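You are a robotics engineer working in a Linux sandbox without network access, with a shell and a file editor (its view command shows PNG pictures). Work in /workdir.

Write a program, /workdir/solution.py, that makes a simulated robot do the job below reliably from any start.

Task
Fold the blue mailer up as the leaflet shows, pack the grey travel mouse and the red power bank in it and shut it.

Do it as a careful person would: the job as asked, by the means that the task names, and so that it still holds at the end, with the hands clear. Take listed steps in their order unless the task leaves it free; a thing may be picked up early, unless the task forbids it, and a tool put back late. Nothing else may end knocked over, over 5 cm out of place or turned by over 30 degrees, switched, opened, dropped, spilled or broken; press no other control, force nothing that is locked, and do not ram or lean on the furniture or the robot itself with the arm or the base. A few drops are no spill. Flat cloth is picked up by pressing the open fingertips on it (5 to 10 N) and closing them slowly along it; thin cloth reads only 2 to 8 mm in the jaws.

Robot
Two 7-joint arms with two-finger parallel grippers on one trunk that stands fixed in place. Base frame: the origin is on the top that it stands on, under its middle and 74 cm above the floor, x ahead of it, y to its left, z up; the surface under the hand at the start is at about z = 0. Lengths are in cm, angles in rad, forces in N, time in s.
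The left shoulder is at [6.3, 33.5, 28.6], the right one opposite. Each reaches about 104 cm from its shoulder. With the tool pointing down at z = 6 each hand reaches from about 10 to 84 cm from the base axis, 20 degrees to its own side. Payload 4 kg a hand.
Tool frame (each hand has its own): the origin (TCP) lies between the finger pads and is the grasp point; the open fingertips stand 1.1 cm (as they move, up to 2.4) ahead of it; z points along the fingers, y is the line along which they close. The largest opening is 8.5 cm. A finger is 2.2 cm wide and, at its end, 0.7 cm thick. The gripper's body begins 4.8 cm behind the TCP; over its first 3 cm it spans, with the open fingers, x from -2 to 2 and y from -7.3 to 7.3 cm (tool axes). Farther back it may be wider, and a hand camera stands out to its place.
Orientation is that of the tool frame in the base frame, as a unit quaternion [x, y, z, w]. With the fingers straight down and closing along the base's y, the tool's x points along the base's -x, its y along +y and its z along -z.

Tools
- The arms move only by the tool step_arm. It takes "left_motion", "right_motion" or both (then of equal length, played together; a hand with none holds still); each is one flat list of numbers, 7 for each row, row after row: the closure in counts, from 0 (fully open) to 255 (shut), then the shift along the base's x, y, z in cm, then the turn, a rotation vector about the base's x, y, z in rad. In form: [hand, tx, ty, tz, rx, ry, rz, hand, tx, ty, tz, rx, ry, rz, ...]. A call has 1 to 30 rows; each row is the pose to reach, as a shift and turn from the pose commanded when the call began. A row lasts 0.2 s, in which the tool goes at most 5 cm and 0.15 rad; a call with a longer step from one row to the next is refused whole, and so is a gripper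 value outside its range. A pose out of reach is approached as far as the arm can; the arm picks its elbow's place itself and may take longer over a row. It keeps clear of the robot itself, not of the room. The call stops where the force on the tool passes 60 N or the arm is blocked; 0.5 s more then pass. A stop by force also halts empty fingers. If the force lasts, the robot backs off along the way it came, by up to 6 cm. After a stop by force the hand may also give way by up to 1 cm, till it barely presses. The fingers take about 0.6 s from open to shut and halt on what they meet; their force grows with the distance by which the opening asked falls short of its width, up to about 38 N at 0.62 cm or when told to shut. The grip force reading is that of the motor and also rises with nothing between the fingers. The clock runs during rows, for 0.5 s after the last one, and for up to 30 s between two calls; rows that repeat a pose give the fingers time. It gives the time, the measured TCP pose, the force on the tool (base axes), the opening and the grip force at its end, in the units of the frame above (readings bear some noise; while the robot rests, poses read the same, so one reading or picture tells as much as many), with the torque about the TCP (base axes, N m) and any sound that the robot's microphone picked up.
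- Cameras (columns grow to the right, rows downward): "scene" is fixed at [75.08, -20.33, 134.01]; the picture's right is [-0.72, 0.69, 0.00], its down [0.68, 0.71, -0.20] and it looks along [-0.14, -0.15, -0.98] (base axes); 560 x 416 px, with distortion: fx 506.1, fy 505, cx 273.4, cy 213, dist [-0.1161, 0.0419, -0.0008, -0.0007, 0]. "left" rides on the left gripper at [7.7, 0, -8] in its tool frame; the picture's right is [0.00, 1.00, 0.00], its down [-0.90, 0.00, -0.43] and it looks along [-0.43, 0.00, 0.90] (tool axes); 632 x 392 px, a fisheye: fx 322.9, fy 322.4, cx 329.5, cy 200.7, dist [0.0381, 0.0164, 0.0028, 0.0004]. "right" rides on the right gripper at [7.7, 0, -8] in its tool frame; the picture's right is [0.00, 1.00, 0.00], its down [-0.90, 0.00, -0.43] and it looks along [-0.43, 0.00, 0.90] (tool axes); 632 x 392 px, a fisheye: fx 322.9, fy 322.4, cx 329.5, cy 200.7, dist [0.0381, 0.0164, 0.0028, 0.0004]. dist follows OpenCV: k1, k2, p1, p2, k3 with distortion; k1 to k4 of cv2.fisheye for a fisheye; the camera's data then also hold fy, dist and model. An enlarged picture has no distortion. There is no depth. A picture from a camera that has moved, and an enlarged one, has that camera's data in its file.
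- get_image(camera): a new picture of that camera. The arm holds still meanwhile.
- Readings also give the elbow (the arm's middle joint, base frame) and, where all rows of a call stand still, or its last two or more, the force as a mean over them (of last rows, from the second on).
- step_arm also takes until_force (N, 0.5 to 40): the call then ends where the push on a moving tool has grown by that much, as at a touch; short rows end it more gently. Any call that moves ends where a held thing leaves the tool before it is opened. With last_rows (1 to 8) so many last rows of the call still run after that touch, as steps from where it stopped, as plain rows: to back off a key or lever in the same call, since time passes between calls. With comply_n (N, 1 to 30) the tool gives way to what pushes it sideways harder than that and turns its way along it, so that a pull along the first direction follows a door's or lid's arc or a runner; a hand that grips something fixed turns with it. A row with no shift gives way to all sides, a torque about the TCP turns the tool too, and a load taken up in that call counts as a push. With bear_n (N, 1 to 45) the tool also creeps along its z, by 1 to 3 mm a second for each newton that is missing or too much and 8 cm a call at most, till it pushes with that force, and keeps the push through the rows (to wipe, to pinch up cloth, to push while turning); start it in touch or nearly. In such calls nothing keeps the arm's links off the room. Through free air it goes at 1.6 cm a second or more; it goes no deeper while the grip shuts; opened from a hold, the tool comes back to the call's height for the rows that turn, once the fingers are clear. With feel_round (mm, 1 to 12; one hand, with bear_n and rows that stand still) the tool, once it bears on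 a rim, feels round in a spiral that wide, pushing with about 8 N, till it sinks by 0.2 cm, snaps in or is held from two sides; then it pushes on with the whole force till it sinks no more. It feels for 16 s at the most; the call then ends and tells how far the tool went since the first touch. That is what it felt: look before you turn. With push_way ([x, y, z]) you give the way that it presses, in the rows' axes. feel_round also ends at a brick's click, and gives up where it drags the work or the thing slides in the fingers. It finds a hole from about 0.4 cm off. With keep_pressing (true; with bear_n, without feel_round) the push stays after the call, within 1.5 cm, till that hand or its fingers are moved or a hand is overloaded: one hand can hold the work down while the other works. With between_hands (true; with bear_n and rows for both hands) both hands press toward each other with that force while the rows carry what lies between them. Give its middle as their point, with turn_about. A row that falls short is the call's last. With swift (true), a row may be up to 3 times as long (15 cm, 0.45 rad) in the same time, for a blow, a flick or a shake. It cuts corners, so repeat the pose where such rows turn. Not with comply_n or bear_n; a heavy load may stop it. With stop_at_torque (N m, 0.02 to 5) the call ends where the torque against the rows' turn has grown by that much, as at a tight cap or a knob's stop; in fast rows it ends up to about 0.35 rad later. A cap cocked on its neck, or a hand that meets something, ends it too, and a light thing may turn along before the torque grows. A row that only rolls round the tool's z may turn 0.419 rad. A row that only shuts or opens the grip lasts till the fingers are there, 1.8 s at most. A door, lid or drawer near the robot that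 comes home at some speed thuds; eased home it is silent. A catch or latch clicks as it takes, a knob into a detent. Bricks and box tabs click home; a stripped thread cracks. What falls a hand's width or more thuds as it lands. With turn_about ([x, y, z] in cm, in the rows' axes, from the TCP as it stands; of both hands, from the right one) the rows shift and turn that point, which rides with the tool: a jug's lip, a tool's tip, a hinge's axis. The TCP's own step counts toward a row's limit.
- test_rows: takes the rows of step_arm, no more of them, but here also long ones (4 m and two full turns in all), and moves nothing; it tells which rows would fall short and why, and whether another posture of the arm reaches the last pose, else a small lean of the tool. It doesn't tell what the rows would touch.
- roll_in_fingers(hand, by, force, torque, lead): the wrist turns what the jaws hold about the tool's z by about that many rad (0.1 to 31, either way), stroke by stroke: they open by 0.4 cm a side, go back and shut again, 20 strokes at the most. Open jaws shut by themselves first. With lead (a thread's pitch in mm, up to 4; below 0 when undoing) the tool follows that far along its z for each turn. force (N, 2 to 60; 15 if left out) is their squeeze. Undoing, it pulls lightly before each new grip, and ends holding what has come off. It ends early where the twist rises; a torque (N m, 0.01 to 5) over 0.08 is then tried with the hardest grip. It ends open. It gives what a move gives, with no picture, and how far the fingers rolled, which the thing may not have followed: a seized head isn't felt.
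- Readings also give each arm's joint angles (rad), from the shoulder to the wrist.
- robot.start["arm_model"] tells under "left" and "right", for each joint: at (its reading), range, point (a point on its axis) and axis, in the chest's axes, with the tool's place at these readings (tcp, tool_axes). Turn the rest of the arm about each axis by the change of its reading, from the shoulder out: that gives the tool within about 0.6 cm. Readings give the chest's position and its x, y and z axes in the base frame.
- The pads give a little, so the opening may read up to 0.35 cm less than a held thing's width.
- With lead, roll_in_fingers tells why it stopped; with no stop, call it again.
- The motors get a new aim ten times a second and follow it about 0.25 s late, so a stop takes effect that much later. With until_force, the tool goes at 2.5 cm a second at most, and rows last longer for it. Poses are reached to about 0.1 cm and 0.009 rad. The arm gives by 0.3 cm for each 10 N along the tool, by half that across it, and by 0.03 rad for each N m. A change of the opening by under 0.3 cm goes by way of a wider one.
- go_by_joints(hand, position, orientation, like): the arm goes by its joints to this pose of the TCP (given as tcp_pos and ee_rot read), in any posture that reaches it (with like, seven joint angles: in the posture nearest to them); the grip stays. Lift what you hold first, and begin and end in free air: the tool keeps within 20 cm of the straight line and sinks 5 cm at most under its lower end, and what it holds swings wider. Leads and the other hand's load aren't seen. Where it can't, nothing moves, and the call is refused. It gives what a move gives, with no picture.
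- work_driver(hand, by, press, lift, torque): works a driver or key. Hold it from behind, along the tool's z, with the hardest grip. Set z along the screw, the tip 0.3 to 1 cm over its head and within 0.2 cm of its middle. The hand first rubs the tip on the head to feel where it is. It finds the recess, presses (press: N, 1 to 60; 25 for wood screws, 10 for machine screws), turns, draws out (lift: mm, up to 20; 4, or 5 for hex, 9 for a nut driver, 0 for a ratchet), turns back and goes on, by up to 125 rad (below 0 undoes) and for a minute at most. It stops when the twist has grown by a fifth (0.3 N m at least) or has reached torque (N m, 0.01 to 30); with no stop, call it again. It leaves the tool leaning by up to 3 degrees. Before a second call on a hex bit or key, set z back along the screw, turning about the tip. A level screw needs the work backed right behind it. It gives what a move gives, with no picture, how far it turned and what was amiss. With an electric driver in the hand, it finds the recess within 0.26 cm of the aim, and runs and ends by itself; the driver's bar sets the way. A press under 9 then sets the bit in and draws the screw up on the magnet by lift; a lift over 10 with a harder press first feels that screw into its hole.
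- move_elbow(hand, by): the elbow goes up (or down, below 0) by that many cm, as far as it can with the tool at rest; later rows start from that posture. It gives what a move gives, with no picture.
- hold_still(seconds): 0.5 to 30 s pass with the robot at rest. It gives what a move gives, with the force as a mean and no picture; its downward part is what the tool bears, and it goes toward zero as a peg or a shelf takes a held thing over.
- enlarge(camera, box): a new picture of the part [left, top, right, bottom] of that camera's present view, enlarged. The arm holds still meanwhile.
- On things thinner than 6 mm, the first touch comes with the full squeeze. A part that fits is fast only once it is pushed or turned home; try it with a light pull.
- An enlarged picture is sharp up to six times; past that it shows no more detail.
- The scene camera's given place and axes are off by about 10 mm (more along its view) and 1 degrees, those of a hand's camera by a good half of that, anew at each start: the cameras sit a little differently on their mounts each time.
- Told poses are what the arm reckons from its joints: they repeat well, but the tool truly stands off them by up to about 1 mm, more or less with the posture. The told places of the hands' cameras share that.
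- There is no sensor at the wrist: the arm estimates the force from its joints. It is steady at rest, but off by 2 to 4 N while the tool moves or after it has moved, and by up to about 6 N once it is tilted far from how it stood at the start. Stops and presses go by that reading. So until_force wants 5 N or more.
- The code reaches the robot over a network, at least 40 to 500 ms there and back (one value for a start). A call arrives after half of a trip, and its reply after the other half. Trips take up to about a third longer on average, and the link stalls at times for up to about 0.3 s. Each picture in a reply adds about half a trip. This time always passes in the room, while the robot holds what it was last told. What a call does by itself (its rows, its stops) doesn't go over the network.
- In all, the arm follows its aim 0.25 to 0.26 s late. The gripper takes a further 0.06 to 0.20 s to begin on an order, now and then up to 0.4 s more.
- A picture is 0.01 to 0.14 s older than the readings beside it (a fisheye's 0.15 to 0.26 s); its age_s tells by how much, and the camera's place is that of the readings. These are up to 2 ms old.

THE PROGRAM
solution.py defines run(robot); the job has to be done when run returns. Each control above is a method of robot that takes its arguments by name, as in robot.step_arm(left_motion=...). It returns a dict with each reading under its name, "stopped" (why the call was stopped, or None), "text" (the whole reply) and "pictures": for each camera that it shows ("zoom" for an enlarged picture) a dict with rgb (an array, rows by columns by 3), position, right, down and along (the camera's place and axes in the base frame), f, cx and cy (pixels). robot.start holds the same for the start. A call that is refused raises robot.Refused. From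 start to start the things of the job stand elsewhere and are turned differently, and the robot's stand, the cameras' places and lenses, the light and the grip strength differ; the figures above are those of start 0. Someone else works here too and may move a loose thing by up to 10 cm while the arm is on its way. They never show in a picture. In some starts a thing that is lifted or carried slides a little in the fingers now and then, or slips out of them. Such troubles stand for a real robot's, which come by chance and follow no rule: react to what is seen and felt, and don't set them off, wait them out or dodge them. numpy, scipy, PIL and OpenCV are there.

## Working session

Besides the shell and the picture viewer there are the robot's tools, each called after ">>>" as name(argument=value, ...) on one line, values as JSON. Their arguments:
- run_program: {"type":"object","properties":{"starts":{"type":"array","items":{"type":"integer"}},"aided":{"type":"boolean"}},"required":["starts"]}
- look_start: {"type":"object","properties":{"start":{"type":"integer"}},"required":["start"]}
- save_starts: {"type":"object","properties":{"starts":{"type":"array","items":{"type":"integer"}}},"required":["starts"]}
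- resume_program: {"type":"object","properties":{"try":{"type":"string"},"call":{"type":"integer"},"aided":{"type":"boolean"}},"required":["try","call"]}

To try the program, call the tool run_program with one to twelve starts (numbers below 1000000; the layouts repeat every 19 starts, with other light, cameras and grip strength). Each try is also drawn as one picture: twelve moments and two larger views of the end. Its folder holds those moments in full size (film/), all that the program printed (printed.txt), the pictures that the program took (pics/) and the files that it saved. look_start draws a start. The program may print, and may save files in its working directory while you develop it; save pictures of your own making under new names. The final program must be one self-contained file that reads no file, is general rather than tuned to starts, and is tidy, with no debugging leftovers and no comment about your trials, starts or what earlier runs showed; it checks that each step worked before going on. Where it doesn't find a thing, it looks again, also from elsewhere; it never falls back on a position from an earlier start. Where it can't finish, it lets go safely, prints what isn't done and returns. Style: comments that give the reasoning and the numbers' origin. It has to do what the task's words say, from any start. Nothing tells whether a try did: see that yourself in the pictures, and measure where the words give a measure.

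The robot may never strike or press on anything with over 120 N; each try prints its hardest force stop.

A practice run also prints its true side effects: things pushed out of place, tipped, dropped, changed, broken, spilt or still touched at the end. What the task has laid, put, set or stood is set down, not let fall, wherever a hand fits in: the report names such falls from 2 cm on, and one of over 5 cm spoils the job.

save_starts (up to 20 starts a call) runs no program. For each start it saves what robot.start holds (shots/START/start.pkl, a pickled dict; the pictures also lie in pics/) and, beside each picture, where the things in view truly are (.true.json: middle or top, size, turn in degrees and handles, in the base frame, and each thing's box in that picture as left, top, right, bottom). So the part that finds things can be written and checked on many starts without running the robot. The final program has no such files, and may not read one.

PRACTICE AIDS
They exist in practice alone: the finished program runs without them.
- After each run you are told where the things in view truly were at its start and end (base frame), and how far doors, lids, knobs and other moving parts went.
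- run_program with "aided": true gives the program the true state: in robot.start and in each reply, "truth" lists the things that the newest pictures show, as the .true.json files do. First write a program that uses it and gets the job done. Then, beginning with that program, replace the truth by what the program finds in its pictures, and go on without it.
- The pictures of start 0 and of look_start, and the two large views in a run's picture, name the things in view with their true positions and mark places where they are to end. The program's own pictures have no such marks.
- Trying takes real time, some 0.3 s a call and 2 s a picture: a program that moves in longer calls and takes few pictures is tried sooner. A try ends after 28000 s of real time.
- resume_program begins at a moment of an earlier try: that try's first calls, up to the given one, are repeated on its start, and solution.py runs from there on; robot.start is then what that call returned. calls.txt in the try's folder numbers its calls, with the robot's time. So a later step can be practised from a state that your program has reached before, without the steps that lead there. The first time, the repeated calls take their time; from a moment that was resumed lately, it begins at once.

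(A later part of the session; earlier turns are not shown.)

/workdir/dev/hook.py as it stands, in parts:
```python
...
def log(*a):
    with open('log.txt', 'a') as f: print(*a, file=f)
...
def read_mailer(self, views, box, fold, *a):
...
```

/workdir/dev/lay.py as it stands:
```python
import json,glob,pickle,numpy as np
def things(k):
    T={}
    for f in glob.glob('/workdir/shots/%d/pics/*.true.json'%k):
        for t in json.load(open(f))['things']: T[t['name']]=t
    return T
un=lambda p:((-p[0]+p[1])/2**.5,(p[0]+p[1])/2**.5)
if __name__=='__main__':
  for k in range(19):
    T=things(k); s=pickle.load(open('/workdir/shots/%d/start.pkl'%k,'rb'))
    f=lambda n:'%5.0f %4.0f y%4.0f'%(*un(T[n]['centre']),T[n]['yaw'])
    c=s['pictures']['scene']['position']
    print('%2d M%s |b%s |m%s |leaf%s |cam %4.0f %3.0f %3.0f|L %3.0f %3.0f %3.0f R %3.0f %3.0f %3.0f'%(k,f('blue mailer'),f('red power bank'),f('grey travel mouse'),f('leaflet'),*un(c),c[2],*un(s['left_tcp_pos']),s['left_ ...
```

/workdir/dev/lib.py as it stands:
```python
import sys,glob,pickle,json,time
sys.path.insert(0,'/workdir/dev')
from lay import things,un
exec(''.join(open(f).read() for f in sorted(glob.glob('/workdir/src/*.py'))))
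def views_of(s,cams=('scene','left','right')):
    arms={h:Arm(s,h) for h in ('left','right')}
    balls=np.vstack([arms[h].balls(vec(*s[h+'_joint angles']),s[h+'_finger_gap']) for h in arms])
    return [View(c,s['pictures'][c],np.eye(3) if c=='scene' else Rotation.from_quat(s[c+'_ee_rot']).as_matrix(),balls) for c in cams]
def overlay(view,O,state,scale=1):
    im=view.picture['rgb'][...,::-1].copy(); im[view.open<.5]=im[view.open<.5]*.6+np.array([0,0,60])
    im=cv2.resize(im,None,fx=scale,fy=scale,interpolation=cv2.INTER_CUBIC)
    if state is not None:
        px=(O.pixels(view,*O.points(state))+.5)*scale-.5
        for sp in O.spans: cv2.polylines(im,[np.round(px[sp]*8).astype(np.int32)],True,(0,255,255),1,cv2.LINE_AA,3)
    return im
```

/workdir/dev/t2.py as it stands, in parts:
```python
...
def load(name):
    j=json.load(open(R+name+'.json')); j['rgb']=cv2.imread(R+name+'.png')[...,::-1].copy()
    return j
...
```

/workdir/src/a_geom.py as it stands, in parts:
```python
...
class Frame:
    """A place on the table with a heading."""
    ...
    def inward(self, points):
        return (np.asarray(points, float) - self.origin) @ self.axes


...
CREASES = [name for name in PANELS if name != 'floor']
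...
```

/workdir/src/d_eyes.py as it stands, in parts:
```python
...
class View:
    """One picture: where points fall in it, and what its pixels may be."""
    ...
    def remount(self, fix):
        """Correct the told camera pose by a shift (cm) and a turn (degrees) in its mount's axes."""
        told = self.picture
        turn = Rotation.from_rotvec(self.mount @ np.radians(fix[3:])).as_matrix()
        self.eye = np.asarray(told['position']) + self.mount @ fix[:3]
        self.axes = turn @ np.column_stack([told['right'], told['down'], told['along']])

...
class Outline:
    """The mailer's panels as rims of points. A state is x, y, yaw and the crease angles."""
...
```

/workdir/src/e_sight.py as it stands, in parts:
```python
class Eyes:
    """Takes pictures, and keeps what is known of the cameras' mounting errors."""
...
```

```bash
cd /workdir; cat > /tmp/a.py <<'E'
import sys; sys.path.insert(0,'/workdir/dev')
from lib import *
import re
for run,n,ok in (('057_start0',129,0),('057_start0',181,1),('057_start4',122,.5),('057_start9',130,0),('057_start9',195,1),('057_start12',131,0),('057_start12',189,0),('057_start15',123,0),('057_start15',175,1),('057_start17',122,0),('057_start17',173,0),('056_start7',125,.5),('056_start7',150,1)):
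    d=pickle.load(open('/workdir/runs/%s/look_%03d.pkl'%(run,n),'rb')); f=d['true'][1]
    L=[l for l in open('/workdir/runs/%s/log.txt'%run) if l.startswith('  %d press'%(n-3))][0]
    m=d['true'][0]; B=Frame(m['centre'],m['yaw'])
    print(run,ok,'fw %.1f bw %.1f lid %.1f llw %.1f rfe %.0f rbe %.0f row %.0f'%tuple(f[k] for k in (('wall',-1),('wall',1),'lid',('wing',-1),('ear',1,-1),('ear',1,1),('outer',1))),L[L.index('|'):].strip(), 'frame err',B.inward(d['box'][0])[:2].round(2))
E
python3 /tmp/a.py; sed -n 76,161p src/a_geom.py
```

```text
057_start0 0 fw 90.4 bw 92.2 lid 0.2 llw 0.1 rfe 87 rbe 88 row 36 |L 9.5,-0.0,4.4 F-0,-0,19 g1.8 s25 r49 frame err [-0.28  0.04]
057_start0 1 fw 86.7 bw 90.9 lid -0.2 llw 0.6 rfe 84 rbe 85 row 24 |L 9.7,0.0,4.4 F2,0,19 g2.1 s26 r48 frame err [-0.25  0.11]
057_start4 0.5 fw 91.3 bw 91.4 lid 0.4 llw 0.1 rfe 84 rbe 84 row 15 |L 9.7,-0.1,4.6 F2,-1,19 g2.0 s31 r47 frame err [-0.11 -0.14]
057_start9 0 fw 92.3 bw 92.3 lid 0.2 llw 0.0 rfe 82 rbe 84 row 0 |L 9.8,-0.1,4.3 F2,1,18 g2.0 s29 r48 frame err [-0.16  0.07]
057_start9 1 fw 87.7 bw 90.0 lid -0.4 llw 0.8 rfe 83 rbe 86 row 32 |L 9.7,0.1,4.4 F2,3,20 g2.2 s30 r49 frame err [-0.17  0.06]
057_start12 0 fw 92.3 bw 92.3 lid 0.0 llw 0.0 rfe 83 rbe 83 row 0 |L 9.8,-0.0,4.3 F2,2,20 g2.1 s24 r48 frame err [-0.2  -0.02]
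057_start12 0 fw 92.3 bw 92.3 lid -0.5 llw 0.4 rfe 81 rbe 83 row 0 |L 9.8,-0.1,4.5 F4,3,20 g2.0 s25 r47 frame err [-0.18  0.07]
057_start15 0 fw 89.0 bw 91.5 lid -0.0 llw 0.1 rfe 84 rbe 86 row 25 |L 9.6,-0.1,4.6 F2,-1,21 g2.0 s29 r45 frame err [0.01 0.  ]
057_start15 1 fw 83.6 bw 90.8 lid -0.5 llw 1.1 rfe 83 rbe 86 row 29 |L 9.7,-0.0,4.1 F2,0,19 g3.5 s29 r47 frame err [0.   0.09]
057_start17 0 fw 90.1 bw 92.3 lid 0.3 llw 0.3 rfe 85 rbe 88 row 32 |L 9.6,-0.1,4.5 F3,-1,21 g2.0 s20 r48 frame err [-0.16 -0.04]
057_start17 0 fw 86.9 bw 92.3 lid -0.1 llw 0.6 rfe 84 rbe 88 row 33 |L 9.6,-0.0,4.6 F2,-2,20 g2.1 s21 r48 frame err [-0.21  0.06]
056_start7 0.5 fw 92.3 bw 91.2 lid 0.2 llw 0.0 rfe 88 rbe 86 row 25 |L 9.6,-0.1,4.7 F2,0,21 g2.0 s19 r48 frame err [-0.02  0.12]
056_start7 1 fw 92.0 bw 91.4 lid -0.9 llw -1.3 rfe 86 rbe 83 row 10 |L 9.6,-0.0,4.3 F1,0,18 g2.3 s19 r48 frame err [0.07 0.36]

    def __init__(self, origin=(0, 0), yaw=0.0):
        self.origin, self.yaw, self.axes = vec(origin[0], origin[1], 0), yaw, rot(Z, yaw)

    def outward(self, points):
        return np.asarray(points, float) @ self.axes.T + self.origin

    def inward(self, points):
        return (np.asarray(points, float) - self.origin) @ self.axes


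# ---------------------------------------------------------------------------- the mailer

CARD = 0.3                  # thickness; the creases lie in the middle of it
WALL_TOP = 6.6              # height of a rolled end wall
END_X, WALL_Y = 9.84, 5.9   # the creases round the floor
TOP_X, INNER_X = 16.15, 16.82   # the double crease over which an end wall is rolled
LID_Y, TUCK_Y = 12.2, 23.67
EAR_X, WING_X = 9.5, 8.7


def lay_out_blank():
    """Each panel's parent, crease (a point and the way it folds) and outline on the flat blank.

    The figures were measured on pictures of the blank, rectified onto the table's plane.
    """
    def mirrored(half):
        return half + [(-x, y) for x, y in reversed(half) if x]

    panels = {
        'floor': (None, None, None, mirrored([(END_X, -WALL_Y), (END_X, WALL_Y)])),
        ('wall', -1): ('floor', (0, -WALL_Y), -X, mirrored(
            [(0, -11.0), (0.7, -11.3), (1.05, -12.05), (EAR_X, -12.05), (EAR_X, -WALL_Y)])),
        ('wall', 1): ('floor', (0, WALL_Y), X, mirrored([(EAR_X, WALL_Y), (EAR_X, LID_Y)])),
        'lid': (('wall', 1), (0, LID_Y), X, mirrored([(WING_X, LID_Y), (WING_X, TUCK_Y)])),
        'tuck': ('lid', (0, TUCK_Y), X, mirrored(
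            [(8.05, TUCK_Y), (8.05, 26.5), (7.85, 27.4), (7.35, 28.15), (6.6, 28.62), (5.75, 28.8)])),
    }
    ear = [(EAR_X, 6.2), (10.3, 6.05), (14.4, 6.05), (14.75, 6.4), (14.75, 10.25), (12.4, 11.6),
           (EAR_X, 11.85)]
    wing = [(WING_X, 12.3), (10.3, 12.8), (11.7, 14.0), (12.8, 15.3), (13.8, 17.1), (13.8, 20.75),
            (WING_X, 22.6)]
    strips = (('outer', END_X, 6.0, TOP_X, 6.0), ('top', TOP_X, 5.55, INNER_X, 5.55),
              ('inner', INNER_X, 5.55, 22.5, 5.25))
    for s in ENDS:
        for e in (1, -1):
            panels['ear', s, e] = (('wall', e), (s * EAR_X, 0), -s * Y, [(s * x, e * y) for x, y in ear])
        panels['wing', s] = ('lid', (s * WING_X, 0), -s * Y, [(s * x, y) for x, y in wing])
        parent = 'floor'
        for name, x0, w0, x1, w1 in strips:
            outline = [(s * x0, -w0), (s * x1, -w1), (s * x1, w1), (s * x0, w0)]
            panels[name, s] = (parent, (s * x0, 0), -s * Y, outline)
            parent = (name, s)
    return panels


PANELS = lay_out_blank()
CREASES = [name for name in PANELS if name != 'floor']
UPRIGHT = {('wall', -1): 90, ('wall', 1): 90}


def placed(fold):
    """For the crease angles `fold` (0 = flat): each panel's turn and shift from the flat blank."""
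    out = {'floor': (np.eye(3), np.zeros(3))}
    for name in CREASES:
        parent, at, axis, _ = PANELS[name]
        turn, shift = out[parent]
        if fold.get(name):
            bend, hinge = rot(axis, fold[name]), vec(*at, CARD / 2)
            turn, shift = turn @ bend, shift + turn @ (hinge - bend @ hinge)
        out[name] = (turn, shift)
    return out


def spot(fold, name, x, y, z=CARD / 2):
    """Where a point of the flat blank is once folded; z = 0 is the card's outer face."""
    turn, shift = placed(fold)[name]
    return turn @ vec(x, y, z) + shift


def swung(pose, point, axis, deg):
    """A pose (fingertip, tool axes, opening) turned about an axis through a point."""
    turn = rot(axis, deg)
    return turn @ (pose[0] - point) + point, turn @ pose[1], pose[2]
```

```bash
cd /workdir; sed -n '/folding the back wall/,/STEP.*sliding/p' runs/057_start2/log.txt | head -22 | cut -c1-170; sed -n '/STEP.*turning the mailer/,/STEP.*sliding/p' runs/057_start7/log.txt | head -36 | cut -c1-150
```

```text
STEP call 32 t61 elbow -12: folding the back wall
  33 pinch_front:6  |L 3.6,-6.3,3.4 F1,0,-2 g0.3 s7 r65
  34 carry:2 fw=36 M-0.0,-0.2,7.5 y-1 t8 |L 3.5,-9.1,8.1 F-2,-1,-1 g0.3 s74 r37
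  35 carry:5  M0.2,-0.2,7.2 y-1 t7 |L 3.6,-9.1,8.0 F-2,-0,-1 g0.3 s77 r35
  36 fold_back:12 fw=32 M0.1,-0.1,6.9 y-1 t4 |R -12.0,25.5,10.0 F-1,-0,-1 g0.0 s12 r13
  37 fold_back:13  M0.1,-0.1,6.7 y-1 t3 |R -4.9,25.6,5.7 F-0,-1,-1 g0.0 s10 r12
  38 fold_back:14 rfe=-6 row=3 fw=67 low=3 lfe=-6 M2.3,2.4,1.5 y+3 t13 |L 3.3,-6.8,5.2 F6,-12,18 g0.7 s2 r38
  39 release_front:1 rfe=-10 fw=74 lfe=-10 M3.6,2.8,1.4 y+6 t12 |L 7.3,-3.7,12.6 F-1,-1,-1 g4.0 s7 r35
  40 fold_back:19 rfe=-7 fw=66 M3.5,2.7,1.5 y+6 t13 |L 14.6,-0.1,5.1 F0,-2,-2 g8.5 s5 r7
  41 fold_back:20 bw=10 l=7 rfe=8 rbe=7 row=9 fw=-0 M3.6,2.4,1.6 y+6 t9 |L 14.4,-0.0,1.0 F1,-0,17 g8.6 s5 r9
  42 fold_back:21 bw=103 rfe=1 rbe=-2 row=1 M3.4,2.3,0.3 y+6 t1 |R -4.4,2.2,19.5 F-1,2,-1 g0.0 s-1 r9
  43 fold_back:26 bw=131 l=2 low=0 M3.4,2.3,0.2 y+6 t0 |R -3.9,4.2,5.1 F2,1,1 g0.0 s4 r41
  44 fold_back:27 bw=139 rbe=-5 lbe=-4 M3.3,2.0,0.2 y+8 t0 |R -4.1,2.9,4.5 F2,6,6 g0.0 s3 r43
  45 overbend:9 bw=142 rbe=-11 lbe=-10 M3.3,1.8,0.2 y+8 t0 |R -4.1,2.4,4.2 F1,9,10 g0.0 s3 r44
  46 overbend:9 bw=146 rbe=-19 lbe=-19 M3.3,1.6,0.2 y+9 t0 |R -4.0,1.9,3.9 F2,9,16 g0.0 s3 r45
  47 fold_back:29 bw=77 rbe=-6 lbe=-6 M3.3,1.6,0.2 y+9 t0 |R -21.9,9.1,14.0 F0,-0,-1 g0.0 s8 r19
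  48 fold_back:32 fw=21 M3.5,1.5,0.2 y+9 t1 |L 16.9,-1.0,14.0 F-0,-0,-2 g8.5 s7 r14
  49 settle:2  M3.5,1.5,0.2 y+9 t1 |L 18.9,-3.0,22.0 F-1,1,-1 g4.0 s6 r26 |R -18.9,-2.9,22.0 F0,-0,-0 g4.0 s8 r7
LOOK 52 [[184, 176], [173, 161], [189, 169]] 0.4s err -0.22,-0.09 y-0.1 rbe -0/-6 lbe -1/-6 lfe 0/-10
STEP call 52 t110 elbow -11: sliding the mailer to the table's edge
STEP call 101 t215 elbow -24: folding the back wall
  102 pinch_front:6 bw=29 M0.3,0.1,0.2 y-0 t0 |L 3.5,-6.8,3.2 F0,-0,-1 g0.3 s44 r59
STEP call 53 t111 elbow -12: turning the mailer to the arms
  54 pinch_front:6  |L 3.6,-7.6,3.1 F0,1,3 g0.3 s26 r60
  55 carry:2 fw=47 bw=70 M-0.1,-0.2,1.4 y+0 t12 |L 3.5,-7.7,5.5 F-3,2,2 g0.3 s25 r60
  56 carry:5 bw=67 M-0.1,-0.1,1.4 y+0 t12 |L 3.5,-7.6,5.6 F-1,-0,2 g0.3 s29 r27
  57 turn_to_arms:3 fw=59 |L 3.5,-7.6,3.0 F0,0,3 g0.3 s30 r26
  58 release_front:1  |L 6.1,-10.4,13.7 F1,1,1 g4.0 s32 r10
  59 settle:2  |L 19.1,-3.0,22.1 F-2,1,0 g4.0 s8 r48 |R -19.0,-3.0,22.1 F3,0,2 g4.0 s10 r28
LOOK 62 [[183, 167], [189, 160], [192, 166]] 0.2s err 0.07,0.04 y-0.8 rfe 0/-8 lfe -1/-8
STEP call 62 t129 elbow -9: folding the ears at the right hand
  63 fold_ears:5  |L 4.0,-0.5,3.9 F-0,2,3 g4.0 s21 r56 |R -22.0,0.0,13.1 F2,0,0 g0.0 s9 r23
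  64 fold_ears:6  |L 3.9,-0.6,0.7 F5,1,16 g4.1 s22 r56
  65 fold_ears:13  |R -13.5,10.0,2.1 F1,-0,0 g0.0 s8 r37
  66 fold_ears:14 lbe=166 bw=61 M-0.2,-0.2,0.2 y+2 t0 |R -6.2,4.6,2.8 F2,-0,3 g0.0 s4 r36
  67 fold_ears:15  M-0.2,-0.2,0.2 y+2 t0 |R -22.1,0.0,9.1 F3,-1,1 g0.0 s9 r27
  68 fold_ears:13 rfe=-3 fw=37 lfe=-4 M0.1,-0.1,0.2 y+2 t0 |R -14.4,-10.5,2.6 F-12,-7,10 g0.0 s7 r34
  69 fold_ears:14 lbe=84 fw=49 lfe=0 M0.9,0.6,0.2 y-0 t0 |R -6.2,-5.0,2.9 F3,2,1 g0.0 s5 r45
  70 fold_ears:15  M0.9,0.6,0.2 y-0 t0 |R -22.1,-0.0,9.1 F4,0,1 g0.0 s9 r27
  71 fold_ears:17  M0.9,0.6,0.2 y-0 t0 |L 12.0,-0.4,14.1 F-1,2,3 g4.0 s22 r49
  72 settle:2  M0.9,0.6,0.2 y-0 t0 |L 19.0,-2.9,22.1 F-1,-0,3 g4.0 s8 r48 |R -19.0,-3.0,22.1 F1,-1,-0 g4.0 s10 r28
LOOK 75 [[200, 147], [167, 153], [193, 180]] 0.3s err 0.09,0.02 y-0.5 rfe 0/-6
STEP call 75 t162 elbow -13: folding the ears at the right hand
  76 fold_ears:5  |L 4.0,-0.5,3.8 F-1,1,1 g4.0 s21 r55 |R -22.0,0.0,13.1 F2,-0,0 g0.0 s9 r25
  77 fold_ears:6  |L 3.9,-0.6,0.7 F2,1,14 g4.1 s22 r54
  78 fold_ears:13  |R -13.5,10.0,2.0 F2,0,2 g0.0 s7 r34
  79 fold_ears:14 lbe=164 |R -6.2,5.0,3.0 F1,-2,0 g0.0 s4 r32
  80 fold_ears:15 lbe=88 |R -22.1,0.0,9.1 F2,-0,0 g0.0 s9 r29
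  81 fold_ears:13 fw=35 lfe=-3 M0.3,0.3,0.2 y+1 t0 |R -14.5,-10.6,2.5 F-11,-7,8 g0.0 s6 r37
  82 fold_ears:14 lfe=165 M2.1,1.5,0.2 y-0 t0 |R -5.3,-5.0,2.5 F2,1,3 g0.0 s4 r47
  83 fold_ears:15 fw=41 lfe=87 M2.1,1.5,0.2 y-0 t0 |R -21.9,-0.0,8.9 F2,0,-0 g0.0 s10 r29
    >> stopped in row 3 (left hand): the held thing left the tool; the commanded pose is now the measured one
  85 fold_ears:17  M2.1,1.5,0.2 y-0 t0 |L 12.1,-0.4,13.8 F-3,1,1 g4.0 s22 r48
  86 settle:2  M2.1,1.5,0.2 y-0 t0 |L 19.1,-2.9,21.8 F-1,-1,1 g4.0 s10 r47 |R -19.0,-3.0,22.0 F2,0,1 g4.0 s9 r30
LOOK 89 [[212, 205], [157, 149], [196, 181]] 0.3s err 0.02,-0.03 y-1.0 
STEP call 89 t197 elbow -13: sliding the mailer to the table's edge
STEP call 120 t263 elbow -8: turning the mailer to the arms
  121 pinch_front:6  |L 3.5,-7.7,3.1 F-1,3,4 g0.3 s37 r40
```

```bash
cd /workdir
for k in 0 4 7 9 15 17; do grep -h "fold_back:1[34]" runs/057_start$k/log.txt | tail -1| cut -c1-140; done; sed -n '/folding the back wall/,/STEP.*turning/p' runs/057_start7/log.txt | sed -n '2,17p' | cut -c1-140;  sed -n '/folding the back wall/,/LOOK/p' runs/057_start9/log.txt | head -6 | cut -c1-140; cat dev/lib.py; python3 - <<'E'
import cv2,numpy as np
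cv2.imwrite('pics/s.png',np.vstack([cv2.imread('runs/057_start2/snap_%03d.png'%n) for n in (37,38)]+[cv2.imread('runs/057_start7/snap_039.png')]))
E
```

```text
  39 fold_back:14 bw=4 l=3 fw=105 M0.1,-0.2,1.2 y-0 t10 |L 3.5,-5.7,3.6 F-2,1,2 g0.3 s7 r38
  38 fold_back:14 bw=4 l=3 fw=107 M-0.0,-0.1,1.3 y+0 t11 |L 3.5,-5.5,3.6 F0,-1,1 g0.3 s18 r38
  39 fold_back:14 l=3 fw=103 bw=4 M0.0,-0.0,1.3 y+0 t11 |L 3.5,-5.7,3.6 F-1,1,2 g0.3 s10 r40
  46 fold_back:14 fw=82 M-0.1,-0.2,1.5 y-0 t12 |L 3.5,-7.0,3.3 F2,3,-1 g0.3 s23 r48
  39 fold_back:14 bw=4 l=3 fw=107 M0.1,-0.1,1.2 y-1 t10 |L 3.5,-5.5,3.5 F1,-1,1 g0.3 s5 r39
  38 fold_back:14 fw=104 bw=4 l=3 M0.1,-0.1,1.2 y-0 t10 |L 3.4,-5.6,3.7 F-2,-5,0 g0.3 s-1 r38
  34 pinch_front:6  |L 3.5,-6.5,3.5 F-1,2,1 g0.3 s14 r68
  35 carry:2 fw=36 M-0.0,-0.2,7.7 y-0 t11 |L 3.5,-9.1,8.1 F-3,2,1 g0.3 s59 r39
  36 carry:5  M0.0,-0.2,7.5 y-1 t9 |L 3.5,-9.1,8.0 F-1,0,3 g0.3 s58 r42
  37 fold_back:12 fw=33 M-0.0,-0.1,7.4 y+0 t8 |R -12.1,25.5,10.1 F3,1,1 g0.0 s18 r11
  38 fold_back:13  M-0.0,-0.1,7.3 y+0 t7 |R -5.0,25.5,5.8 F1,1,1 g0.0 s12 r11
  39 fold_back:14 l=3 fw=103 bw=4 M0.0,-0.0,1.3 y+0 t11 |L 3.5,-5.7,3.6 F-1,1,2 g0.3 s10 r40
  40 release_front:1 fw=72 M0.9,1.2,1.5 y+1 t13 |L 7.0,-5.5,14.5 F-2,2,2 g4.0 s8 r37
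  41 fold_back:19  M0.9,1.2,1.5 y+1 t13 |L 14.7,-0.0,5.1 F-1,1,2 g8.5 s23 r8
  42 fold_back:20 l=7 rwt=5 fw=62 bw=10 M1.0,0.9,2.0 y+3 t7 |L 14.6,0.1,1.2 F4,3,23 g8.6 s24 r9
  43 fold_back:21 rwt=2 fw=57 bw=101 M0.8,0.8,0.2 y+3 t0 |R -4.5,2.1,19.5 F1,2,-0 g0.0 s-2 r9
  44 fold_back:26 l=1 bw=124 M0.8,0.8,0.2 y+3 t0 |R -4.0,4.2,5.1 F3,0,4 g0.0 s3 r41
  45 fold_back:27 rbe=-7 bw=137 M0.8,0.6,0.2 y+4 t0 |R -4.1,2.8,4.4 F2,5,4 g0.0 s2 r43
  46 overbend:9 lbe=-7 bw=141 M0.7,0.5,0.2 y+4 t0 |R -4.1,2.3,4.1 F3,7,8 g0.0 s2 r44
  47 overbend:9 lbe=-14 rbe=-14 bw=144 M0.7,0.3,0.2 y+4 t0 |R -4.1,2.0,3.9 F3,10,14 g0.0 s2 r45
  48 fold_back:29 lbe=-2 rbe=-3 bw=74 M0.7,0.4,0.2 y+4 t0 |R -22.0,9.0,14.1 F3,1,2 g0.0 s7 r20
  49 fold_back:32  M0.9,0.5,0.2 y+4 t0 |L 17.0,-1.1,14.1 F0,0,2 g8.5 s15 r14
STEP call 32 t64 elbow -12: folding the back wall
  33 pinch_front:6  |L 3.4,-6.4,3.4 F-1,3,0 g0.3 s-4 r66
  34 carry:2 fw=38 M-0.1,-0.3,7.5 y+0 t10 |L 3.4,-9.0,8.1 F1,3,-1 g0.3 s20 r53
    >> stopped in row 9 (left hand): the held thing left the tool; the commanded pose is now the measured one
  35 carry:5 fw=61 lfe=-7 M-5.4,-0.4,0.5 y+7 t3 |L 3.5,-9.1,8.1 F-1,3,-0 g0.0 s20 r53
  36 let_go:9  M-5.3,-0.2,0.5 y+6 t3 |L 10.4,-17.7,16.8 F0,3,-1 g0.0 s17 r39
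import sys,glob,pickle,json,time
sys.path.insert(0,'/workdir/dev')
from lay import things,un
exec(''.join(open(f).read() for f in sorted(glob.glob('/workdir/src/*.py'))))
def views_of(s,cams=('scene','left','right')):
    arms={h:Arm(s,h) for h in ('left','right')}
    balls=np.vstack([arms[h].balls(vec(*s[h+'_joint angles']),s[h+'_finger_gap']) for h in arms])
    return [View(c,s['pictures'][c],np.eye(3) if c=='scene' else Rotation.from_quat(s[c+'_ee_rot']).as_matrix(),balls) for c in cams]
def overlay(view,O,state,scale=1):
    im=view.picture['rgb'][...,::-1].copy(); im[view.open<.5]=im[view.open<.5]*.6+np.array([0,0,60])
    im=cv2.resize(im,None,fx=scale,fy=scale,interpolation=cv2.INTER_CUBIC)
    if state is not None:
        px=(O.pixels(view,*O.points(state))+.5)*scale-.5
        for sp in O.spans: cv2.polylines(im,[np.round(px[sp]*8).astype(np.int32)],True,(0,255,255),1,cv2.LINE_AA,3)
    return im
```

View /workdir/pics/s.png

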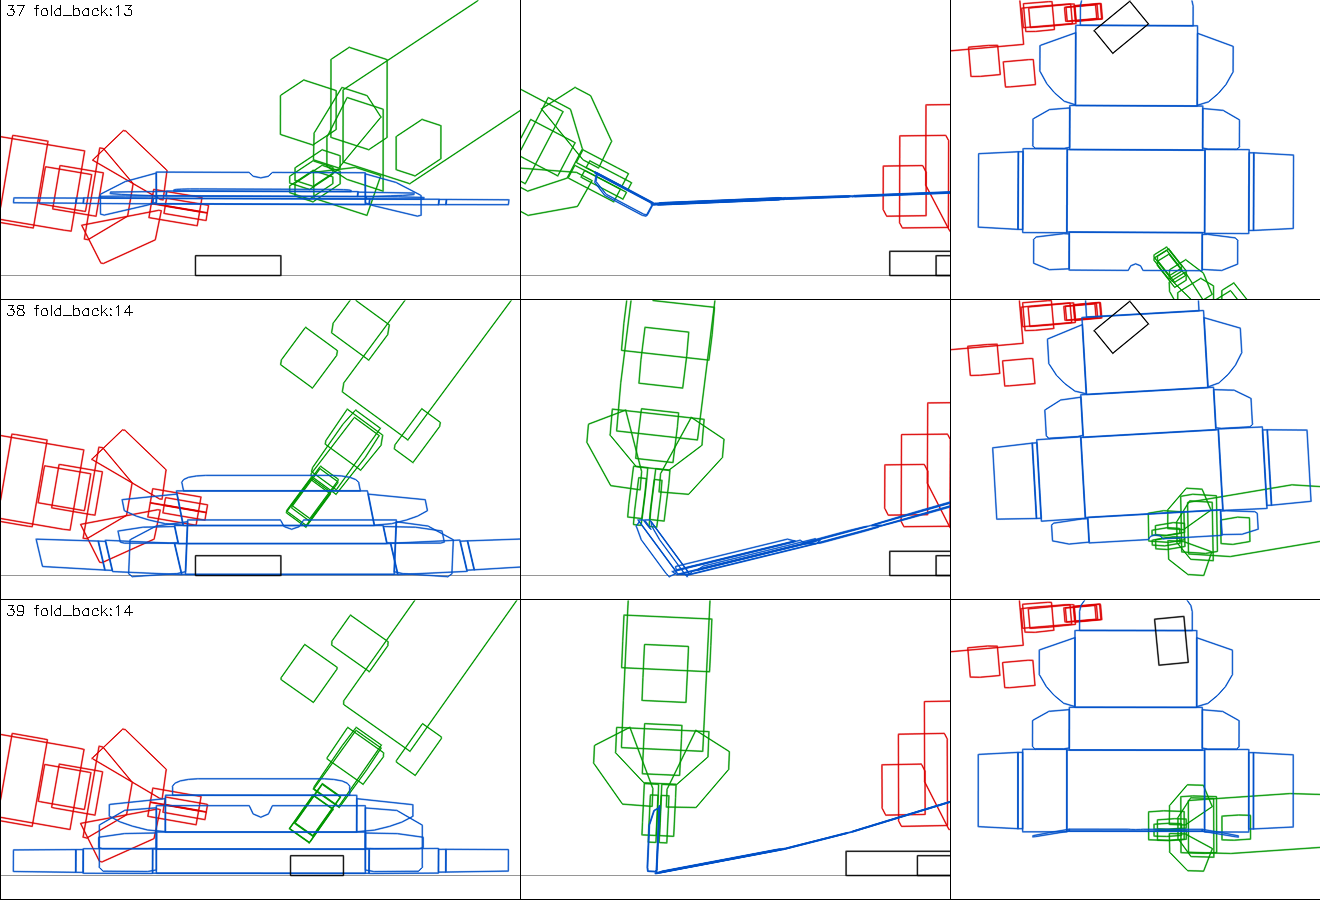

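```bash
cd /workdir; grep "^STEP\|^LOOK\|^FIND\|>>" runs/057_start0/log.txt | sed -n '/creasing the tuck/,$p' | cut -c1-180;  grep "^STEP\|^LOOK\|^FIND\|>>" runs/057_start15/log.txt | sed -n '/creasing the tuck/,$p' | cut -c1-180; cat >> dev/lib.py <<'E'
class FH:
    pass
def load_look(run,n):
    d=pickle.load(open('/workdir/runs/%s/look_%03d.pkl'%(run,n),'rb')); vs=[]
    for cam,pic,mount,png in d['views']:
        v=View(cam,{**pic,'rgb':cv2.imdecode(png,1)},mount,d['balls']); v.remount(d['fixes'][cam]); vs.append(v)
    e=Eyes.__new__(Eyes); e.outline=Outline(); e.fixes=d['fixes']; d['box']=Frame(*d['box'])
    return d,vs,e
def true_state(d):
    m,f=d['true']; return np.r_[m['centre'][:2],m['yaw'],[f.get(k,0) for k in CREASES]]
E
cat src/d_eyes.py
```

```text
STEP call 215 t438 elbow -5: creasing the tuck flap
LOOK 225 [[158, 141], [164, 110], [177, 123]] 0.2s err -0.33,0.16 y-0.5 tf 45/55
STEP call 225 t469 elbow -6: creasing the lid wing at the left hand
LOOK 236 [[143, 123], [164, 124], [154, 108]] 0.2s err -0.33,0.19 y0.1 tf 45/54
STEP call 236 t497 elbow -6: creasing the lid wing at the right hand
LOOK 247 [[143, 118], [148, 105], [154, 95]] 0.8s NOT SEEN
LOOK 251 [[139, 107], [173, 113], [170, 96]] 0.8s NOT SEEN
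LOOK 255 [[146, 115], [189, 132], [188, 104]] 0.6s NOT SEEN
LOOK 259 [[147, 118], [148, 104], [145, 88]] 0.7s NOT SEEN
LOOK 263 [[140, 107], [173, 116], [176, 101]] 0.5s NOT SEEN
LOOK 267 [[151, 119], [195, 137], [190, 111]] 0.6s NOT SEEN
LOOK 271 [[137, 111], [152, 115], [148, 89]] 0.1s err -0.33,0.22 y0.2 tf 44/54
STEP call 271 t540 elbow -22: packing the grey travel mouse
FIND 274 grey travel mouse 0.1s 66.7,-63.6 y142 true 66.7,-63.7,1.1 y-40 t0
FIND 278 grey travel mouse 0.1s 66.9,-64.1 y147 true 66.7,-63.7,1.1 y-40 t0
STEP call 282 t558 elbow -8: packing the grey travel mouse
FIND 285 grey travel mouse 0.3s 66.6,-63.4 y141 true 66.7,-63.4,1.1 y-40 t0
FIND 289 grey travel mouse 0.2s 66.6,-63.4 y143 true 66.7,-63.4,1.1 y-40 t0
STEP call 293 t569 elbow -3: packing the grey travel mouse
FIND 296 grey travel mouse 0.2s 65.2,-60.3 y140 true 65.3,-60.3,1.1 y-41 t0
FIND 300 grey travel mouse 0.1s 65.2,-60.3 y142 true 65.3,-60.3,1.1 y-41 t0
STEP call 304 t578 elbow -2: packing the grey travel mouse
FIND 307 grey travel mouse 0.2s 62.5,-53.4 y139 true 62.5,-53.3,1.1 y-44 t0
FIND 311 grey travel mouse 0.1s 62.7,-53.0 y135 true 62.5,-53.3,1.1 y-44 t0
LOOK 324 [[136, 111], [156, 106], [145, 91]] 0.5s NOT SEEN
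LOOK 328 [[139, 106], [181, 121], [178, 100]] 0.5s NOT SEEN
LOOK 332 [[144, 114], [191, 131], [193, 113]] 0.5s NOT SEEN
LOOK 336 [[138, 110], [154, 111], [150, 93]] 0.4s NOT SEEN
LOOK 340 [[140, 108], [176, 116], [176, 103]] 0.5s NOT SEEN
LOOK 344 [[145, 113], [189, 129], [197, 116]] 0.5s NOT SEEN
STEP call 212 t444 elbow -5: creasing the tuck flap
LOOK 223 [[164, 157], [165, 103], [139, 75]] 0.4s NOT SEEN
LOOK 227 [[159, 155], [185, 143], [172, 117]] 0.1s err -0.10,0.37 y-0.6 fw 90/86
STEP call 227 t481 elbow -7: creasing the lid wing at the left hand
LOOK 238 [[159, 144], [163, 94], [185, 75]] 0.4s NOT SEEN
LOOK 242 [[147, 127], [183, 134], [175, 129]] 0.2s err -0.11,0.40 y-0.8 fw 90/86 rlw 84/93
STEP call 242 t513 elbow -7: creasing the lid wing at the right hand
LOOK 253 [[145, 128], [156, 90], [149, 60]] 0.4s NOT SEEN
LOOK 257 [[149, 130], [182, 142], [165, 88]] 0.3s err -0.16,0.34 y-0.4 fw 90/86 rlw 85/92
STEP call 257 t545 elbow -24: packing the grey travel mouse
FIND 260 grey travel mouse 0.1s 59.2,-65.3 y93 true 59.5,-65.3,1.1 y92 t0
FIND 264 grey travel mouse 0.1s 59.4,-65.3 y89 true 59.5,-65.3,1.1 y92 t0
STEP call 268 t565 elbow -11: packing the grey travel mouse
FIND 271 grey travel mouse 0.3s 56.7,-54.2 y90 true 56.9,-54.1,1.1 y93 t0
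FIND 275 grey travel mouse 0.1s 56.5,-54.2 y94 true 56.9,-54.1,1.1 y93 t0
LOOK 288 [[146, 126], [151, 77], [135, 56]] 0.5s NOT SEEN
LOOK 292 [[140, 125], [177, 126], [169, 104]] 0.2s err -0.20,0.38 y-0.3 fw 90/86 rlw 83/92
STEP call 292 t601 elbow -17: packing the grey travel mouse
FIND 295 grey travel mouse 0.2s 45.8,-26.4 y88 true 45.8,-26.5,1.4 y91 t0
STEP call 295 t601 elbow 0: packing the red power bank
FIND 298 red power bank 0.1s 32.1,-33.3 y133 true 31.9,-33.5,0.9 y-48 t0
LOOK 302 [[150, 135], [159, 88], [148, 68]] 0.4s NOT SEEN
LOOK 306 [[143, 129], [178, 133], [170, 106]] 0.3s err -0.20,0.38 y-0.2 fw 90/86 rlw 82/92
STEP call 306 t610 elbow -17: turning the mailer to the arms
LOOK 315 [[181, 162], [155, 123], [129, 85]] 0.2s err -0.18,0.30 y-1.1 rlw 72/78
STEP call 315 t628 elbow -17: creasing the lid wing at the left hand
LOOK 326 [[182, 166], [154, 123], [177, 92]] 0.2s err -0.28,0.28 y-0.2 rlw 89/98
STEP call 326 t657 elbow -12: packing the red power bank
FIND 329 red power bank 0.1s 32.1,-33.3 y131 true 31.9,-33.5,0.9 y-48 t0
FIND 334 red power bank 0.1s 31.7,-33.3 y129 true 31.9,-33.5,0.9 y-48 t0
LOOK 345 [[183, 170], [154, 123], [137, 88]] 0.1s err -0.32,0.26 y-0.1 rlw 88/98
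STEP call 345 t686 elbow -16: packing the red power bank
FIND 348 red power bank 0.1s 52.9,-20.9 y6 true 52.9,-20.7,1.2 y7 t0
STEP call 348 t686 elbow 0: turning the mailer to the arms
# -------------------------------------------------------------------------------- seeing

class View:
    """One picture: where points fall in it, and what its pixels may be."""

    def __init__(self, camera, picture, mount, balls):
        self.camera, self.picture, self.mount = camera, picture, mount
        self.remount(np.zeros(6))
        rgb = cv2.GaussianBlur(picture['rgb'].astype(np.float32), (0, 0), 0.7)
        # The bright, warm pixels are mostly table: scaled to be neutral, they undo the colour cast.
        warm = rgb[(rgb[..., 2] < 1.1 * rgb[..., 0]) & (rgb.max(2) < 250) & (rgb.min(2) > 20)]
        if len(warm) > 100:
            bright = warm[warm.sum(1) >= np.median(warm.sum(1))]
            rgb = rgb / np.median(bright / bright[:, :1], axis=0).astype(np.float32)
            self.table_light = float(np.median(bright[:, 0]))
        else:
            self.table_light = 180.0
        self.rgb = rgb
        self.open = self.past_robot(balls)
        # (blue - red) / blue is about 0.5 on the card and under 0.2 on grey and black things.
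        # Cloth of a deeper blue has less green than the card's two thirds of its blue.
        red, green, blue = rgb.transpose(2, 0, 1)
        self.blue = np.minimum((blue - red) / (blue + 20) - 0.27, (green + 8) / (blue + 8) - 0.45)
        self.card = np.clip(cv2.resize(self.blue, None, fx=0.5, fy=0.5, interpolation=cv2.INTER_AREA) * 10,
                            -1, 1) * cv2.resize(self.open, None, fx=0.5, fy=0.5)

    def remount(self, fix):
        """Correct the told camera pose by a shift (cm) and a turn (degrees) in its mount's axes."""
        told = self.picture
        turn = Rotation.from_rotvec(self.mount @ np.radians(fix[3:])).as_matrix()
        self.eye = np.asarray(told['position']) + self.mount @ fix[:3]
        self.axes = turn @ np.column_stack([told['right'], told['down'], told['along']])

    def project(self, points):
        """Pixel (column, row) of each point, by OpenCV's lens models."""
        told = self.picture
        local = (np.asarray(points, float) - self.eye) @ self.axes
        off_axis = np.hypot(local[..., 0], local[..., 1]) + 1e-9
        k = told.get('dist')
        if k is not None and told.get('model') == 'fisheye':
            angle = np.arctan2(off_axis, local[..., 2])
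            scale = angle * np.polyval([*k[::-1], 1], np.minimum(angle, 1.5) ** 2) / off_axis
            x, y = local[..., 0] * scale, local[..., 1] * scale
        else:
            depth = np.maximum(local[..., 2], 0.1 * off_axis)
            x, y = local[..., 0] / depth, local[..., 1] / depth
            if k is not None:
                r2 = np.minimum(x * x + y * y, 1.0)
                scale = 1 + k[0] * r2 + k[1] * r2 ** 2 + k[4] * r2 ** 3
                x, y = (x * scale + 2 * k[2] * x * y + k[3] * (r2 + 2 * x * x),
                        y * scale + k[2] * (r2 + 2 * y * y) + 2 * k[3] * x * y)
        return np.stack([told['f'] * x + told['cx'], told.get('fy', told['f']) * y + told['cy']], -1)

    def past_robot(self, balls):
        """1 where the picture looks past the robot, 0 where an arm or a hand may be."""
        mask = np.ones(self.rgb.shape[:2], np.float32)
        slack = 2.0 if self.camera == 'scene' else 0.3      # what the told camera pose may be off by
        ring = np.radians(np.arange(0, 360, 30))
        for *centre, radius in balls:
            ray = centre - self.eye
            if ray @ self.axes[:, 2] > radius + 1:
                across = pointing(ray, self.axes[:, 0] + 0.1 * self.axes[:, 1])
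                rim = centre + (radius + slack) * np.c_[np.cos(ring), np.sin(ring)] @ across[:, :2].T
                cv2.fillPoly(mask, [self.project(rim).astype(np.int32)], 0)
        return mask


def sample(image, pixels):
    """An image's values at an array of pixels; 0 outside it."""
    grid = pixels.reshape(-1, pixels.shape[-2], 2).astype(np.float32)
    return cv2.remap(image, grid, None, cv2.INTER_LINEAR).reshape(pixels.shape[:-1])


def climb(score, start, steps, halvings):
    """Pattern search: walk each parameter by its step while the score rises, then halve the steps."""
    best, top = np.array(start, float), score(start)
    for scale in 0.5 ** np.arange(halvings):
        for _ in range(8):
            before = top
            for i in np.flatnonzero(steps):
                for step in (steps[i] * scale, -steps[i] * scale):
                    trial = best.copy()
                    trial[i] += step
                    value = score(trial)
                    if value > top:
                        best, top = trial, value
                        break
            if top == before:
                break
    return best, top


class Outline:
    """The mailer's panels as rims of points. A state is x, y, yaw and the crease angles."""

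    def __init__(self):
        self.rims, self.spans, first = {}, [], 0
        for name, (_, _, _, corners) in PANELS.items():
            corners = np.array(corners, float)
            rim = np.vstack([np.linspace(a, b, 2 * math.ceil(np.linalg.norm(b - a) / 0.9) + 1)[1::2]
                             for a, b in zip(corners, np.roll(corners, -1, 0))])
            self.rims[name] = np.c_[rim, np.full(len(rim), CARD / 2)]
            self.spans.append(slice(first, first + len(rim)))
            first += len(rim)

    def points(self, state):
        """All rim points in the base frame, and their panels' normals."""
        frame, panels = Frame(state[:2], state[2]), placed(dict(zip(CREASES, state[3:])))
        points = [self.rims[name] @ turn.T + shift for name, (turn, shift) in panels.items()]
        normals = [np.tile(turn[:, 2], (len(self.rims[name]), 1)) for name, (turn, _) in panels.items()]
        return frame.outward(np.vstack(points)), np.vstack(normals) @ frame.axes.T

    @staticmethod
    def pixels(view, points, normals):
        """The rims as the camera sees them: cut edges aren't blue, so only the nearer face counts."""
        side = np.sign(np.sum((view.eye - points) * normals, axis=1, keepdims=True))
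        return view.project(points + side * normals * CARD / 2)

    def silhouette(self, pixels, shape):
        mask = np.zeros(shape, np.uint8)
        for span in self.spans:
            cv2.fillPoly(mask, [np.round(pixels[span] * 8).astype(np.int32)], 1, shift=3)
        return mask

    def cover(self, views, state):
        """Blue pixels under the silhouette, less the others under it."""
        shape = self.points(state)
        return sum(float(view.card[self.silhouette(self.pixels(view, *shape) / 2 - 0.25,
                                                   view.card.shape) > 0].sum()) for view in views)

    def edges(self, view, shape, reach):
        """Match the silhouette's points with the nearest end of the blue along their normals.

        Gives the matched points' numbers, normals and pixels, and how many points were in view.
        """
        pixels = self.pixels(view, *shape)
        mask = self.silhouette(pixels, view.blue.shape).astype(np.float32)
        along = np.vstack([np.roll(pixels[span], -1, 0) - np.roll(pixels[span], 1, 0) for span in self.spans])
        normal = along[:, ::-1] * (1, -1) / (np.linalg.norm(along, axis=1, keepdims=True) + 1e-9)

        def beside(image, offsets):
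            return sample(image, pixels[:, None] + np.asarray(offsets)[:, None] * normal[:, None])

        sides = beside(mask, (-2.5, 2.5))
        normal[sides[:, 1] > sides[:, 0]] *= -1
        in_view = ((beside(mask, (2.5, 4.0)).max(1) < 0.1) & (beside(mask, (-2.0, -3.0)).min(1) > 0.9)
                   & (beside(view.open, (-4.0, 0.0, 4.0)).min(1) > 0.9))
        offsets = np.arange(-reach - 2, reach + 3.0)
        blue, free = beside(view.blue, offsets), beside(view.open, offsets)
        inside, outside = blue[:, 2:-2], blue[:, 3:-1]
        ends = (inside > 0) & (outside <= 0) & (blue[:, :-4] > 0) & (blue[:, 4:] <= 0) & (free[:, 4:] > 0.9)
        where = np.where(ends, offsets[2:-2] + inside / np.maximum(inside - outside, 1e-6), np.inf)
        nearest = where[np.arange(len(where)), np.abs(where).argmin(1)]
        found = np.flatnonzero(in_view & np.isfinite(nearest))
        return found, normal[found], pixels[found] + nearest[found, None] * normal[found], in_view.sum()

    def fit(self, views, state, spread, fixes, calibrate=False):
        """Gauss-Newton on the silhouette's edges, with `spread` as each parameter's prior deviation.

        With `calibrate`, the cameras' mounting errors in `fixes` are solved for too. Gives the
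        state, and for each view how many edge points it shows and how many of them fit.
        """
        cameras, free = list(fixes) if calibrate else [], np.flatnonzero(spread)
        guess = np.r_[state[free], np.zeros(6 * len(cameras))]
        # The cameras are told to about 1 cm and 1 degree.
        weight = 1 / np.r_[spread[free], np.ones(6 * len(cameras))] ** 2
        state = state.copy()
        for reach in (24, 24, 16, 10, 6, 4, 3, 3) if calibrate else (12, 8, 6, 4, 3, 3):
            shape = self.points(state)
            nudged = [self.points(state + 0.05 * np.eye(len(state))[i]) for i in free]
            now = np.concatenate([state[free]] + [fixes[camera] for camera in cameras])
            hessian, gradient, tally = np.diag(weight), weight * (guess - now), []
            for view in views:
                view.remount(fixes[view.camera])
                found, normal, target, in_view = self.edges(view, shape, reach)

                def misses(points, normals):
                    return np.sum((target - self.pixels(view, points[found], normals[found])) * normal, axis=1)

                miss, slope = misses(*shape), np.zeros((len(found), len(now)))
                for i, other in enumerate(nudged):
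                    slope[:, i] = (miss - misses(*other)) / 0.05
                for i in range(6 * calibrate):
                    view.remount(fixes[view.camera] + 0.05 * np.eye(6)[i])
                    slope[:, len(free) + 6 * cameras.index(view.camera) + i] = (miss - misses(*shape)) / 0.05
                # Neighbouring points err alike, so each counts as if it were 3 px off, or 0.3 cm
                # where that is more; outliers count less.
                slack = np.maximum(3, 0.3 * view.picture['f'] / np.linalg.norm(shape[0][found] - view.eye, axis=1))
                trust = 1 / (1 + (3 * miss / reach) ** 2) ** 2 / slack ** 2
                hessian += slope.T @ (slope * trust[:, None])
                gradient += slope.T @ (miss * trust)
                tally.append((in_view, np.sum(np.abs(miss) < slack)))
            change = np.linalg.solve(hessian, gradient)
            state[free] += change[:len(free)]
            for camera, part in zip(cameras, change[len(free):].reshape(-1, 6)):
                fixes[camera] = fixes[camera] + part
        for view in views:
            view.remount(fixes[view.camera])
        return state, np.array(tally)

    def find_blank(self, views):
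        """The flat blank anywhere within the arms' reach: the largest patch of blue, turned to fit."""
        grid = np.stack(np.meshgrid(np.arange(-20, 110.0), np.arange(-110, 110.0), [CARD]), -1)[:, :, 0]
        blue = np.max([sample(view.card, view.project(grid) / 2) for view in views], axis=0)
        patch = cv2.GaussianBlur(np.maximum(blue, 0), (0, 0), 9)
        middle = grid[np.unravel_index(patch.argmax(), patch.shape)]
        # The blank's middle of area lies 6.5 cm behind its floor's.
        starts = [np.r_[(middle - 6.5 * rot(Z, yaw) @ Y)[:2], yaw, np.zeros(len(CREASES))]
                  for yaw in range(0, 360, 10)]
        start = max(starts, key=lambda state: self.cover(views, state))
        return climb(lambda state: self.cover(views, state), start, vec(2, 2, 4), 3)[0]


def find_table_edge(views, blank):
    """The table's edge in front of the blank, where bright table gives way to dark floor.

    Gives a frame on the edge, next to the robot's base: x runs along it, y into the table.
    """
    reach, along = np.arange(2, 40, 0.25), np.arange(-40, 40.0)
    best = (0.0, None)
    for yaw in blank.yaw + np.arange(-50, 50, 0.5):
        line = Frame(blank.origin, yaw)
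        grid = line.outward(np.stack(np.meshgrid(along, -reach, [0.0]), -1)[:, :, 0])
        drop, count = np.zeros(len(reach) - 4), np.zeros(len(reach) - 4)
        for view in views:
            pixels = view.project(grid)
            light = sample(view.rgb[..., 0].copy(), pixels) / view.table_light
            usable = (sample(view.open, pixels) > 0.9) & (sample(view.blue, pixels) < -0.05)
            both = usable[:-4] & usable[4:]
            drop += np.sum(np.clip(light[:-4] - light[4:], -0.5, 0.5) * both, axis=1)
            count += both.sum(1)
        contrast = drop / (count + 20)
        if contrast.max() > best[0]:
            edge = Frame(line.outward(-Y * reach[contrast.argmax() + 2]), yaw)
            best = (contrast.max(), Frame(edge.outward(X * edge.inward(np.zeros(3))[0]), yaw))
    return best[1] if best[0] > 0.12 else None
```

```bash
cd /workdir; cat > /tmp/a.py <<'E'
import sys; sys.path.insert(0,'/workdir/dev')
from lib import *
rows=[]
for run,n in (('057_start0',247),('057_start15',253)):
    d,vs,e=load_look(run,n); st=true_state(d)
    rows.append(np.hstack([cv2.resize(overlay(v,e.outline,st)[:, 100 if v.camera!='scene' else 0: 532 if v.camera!='scene' else None],(460,420)) for v in vs]))
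cv2.imwrite('/workdir/pics/s.png',np.vstack(rows))
for run,n in (('057_start0',129),('057_start0',181),('057_start4',122),('057_start9',130),('057_start9',195),('057_start12',131),('057_start15',123),('057_start15',175),('057_start17',122),('056_start7',125),('056_start7',150)):
    d,vs,e=load_look(run,n); f=d['true'][1]; g=e.read_mailer(vs,d['box'],d['fold'],*d['args'])[1]
    print(run,*['%.1f/%.1f'%(g[k],f[k]) for k in (('wall',-1),('wall',1),'lid')],'sum %.1f/%.1f'%(g['wall',1]+g['lid'],f['wall',1]+f['lid']))
E
python3 /tmp/a.py
```

```text
057_start0 92.9/90.4 92.4/92.2 0.9/0.2 sum 93.3/92.4
057_start0 89.1/86.7 91.8/90.9 0.1/-0.2 sum 91.9/90.7
057_start4 92.6/91.3 91.8/91.4 1.1/0.4 sum 92.8/91.8
057_start9 93.9/92.3 92.3/92.3 0.8/0.2 sum 93.1/92.5
057_start9 89.1/87.7 90.6/90.0 -0.3/-0.4 sum 90.3/89.6
057_start12 95.9/92.3 93.1/92.3 -0.5/0.0 sum 92.6/92.3
057_start15 91.0/89.0 91.4/91.5 0.5/-0.0 sum 91.9/91.5
057_start15 84.2/83.6 92.4/90.8 -1.6/-0.5 sum 90.9/90.3
057_start17 91.9/90.1 92.5/92.3 0.8/0.3 sum 93.3/92.6
056_start7 94.4/92.3 91.1/91.2 0.2/0.2 sum 91.3/91.4
056_start7 94.4/92.0 90.5/91.4 0.0/-0.9 sum 90.5/90.5
```

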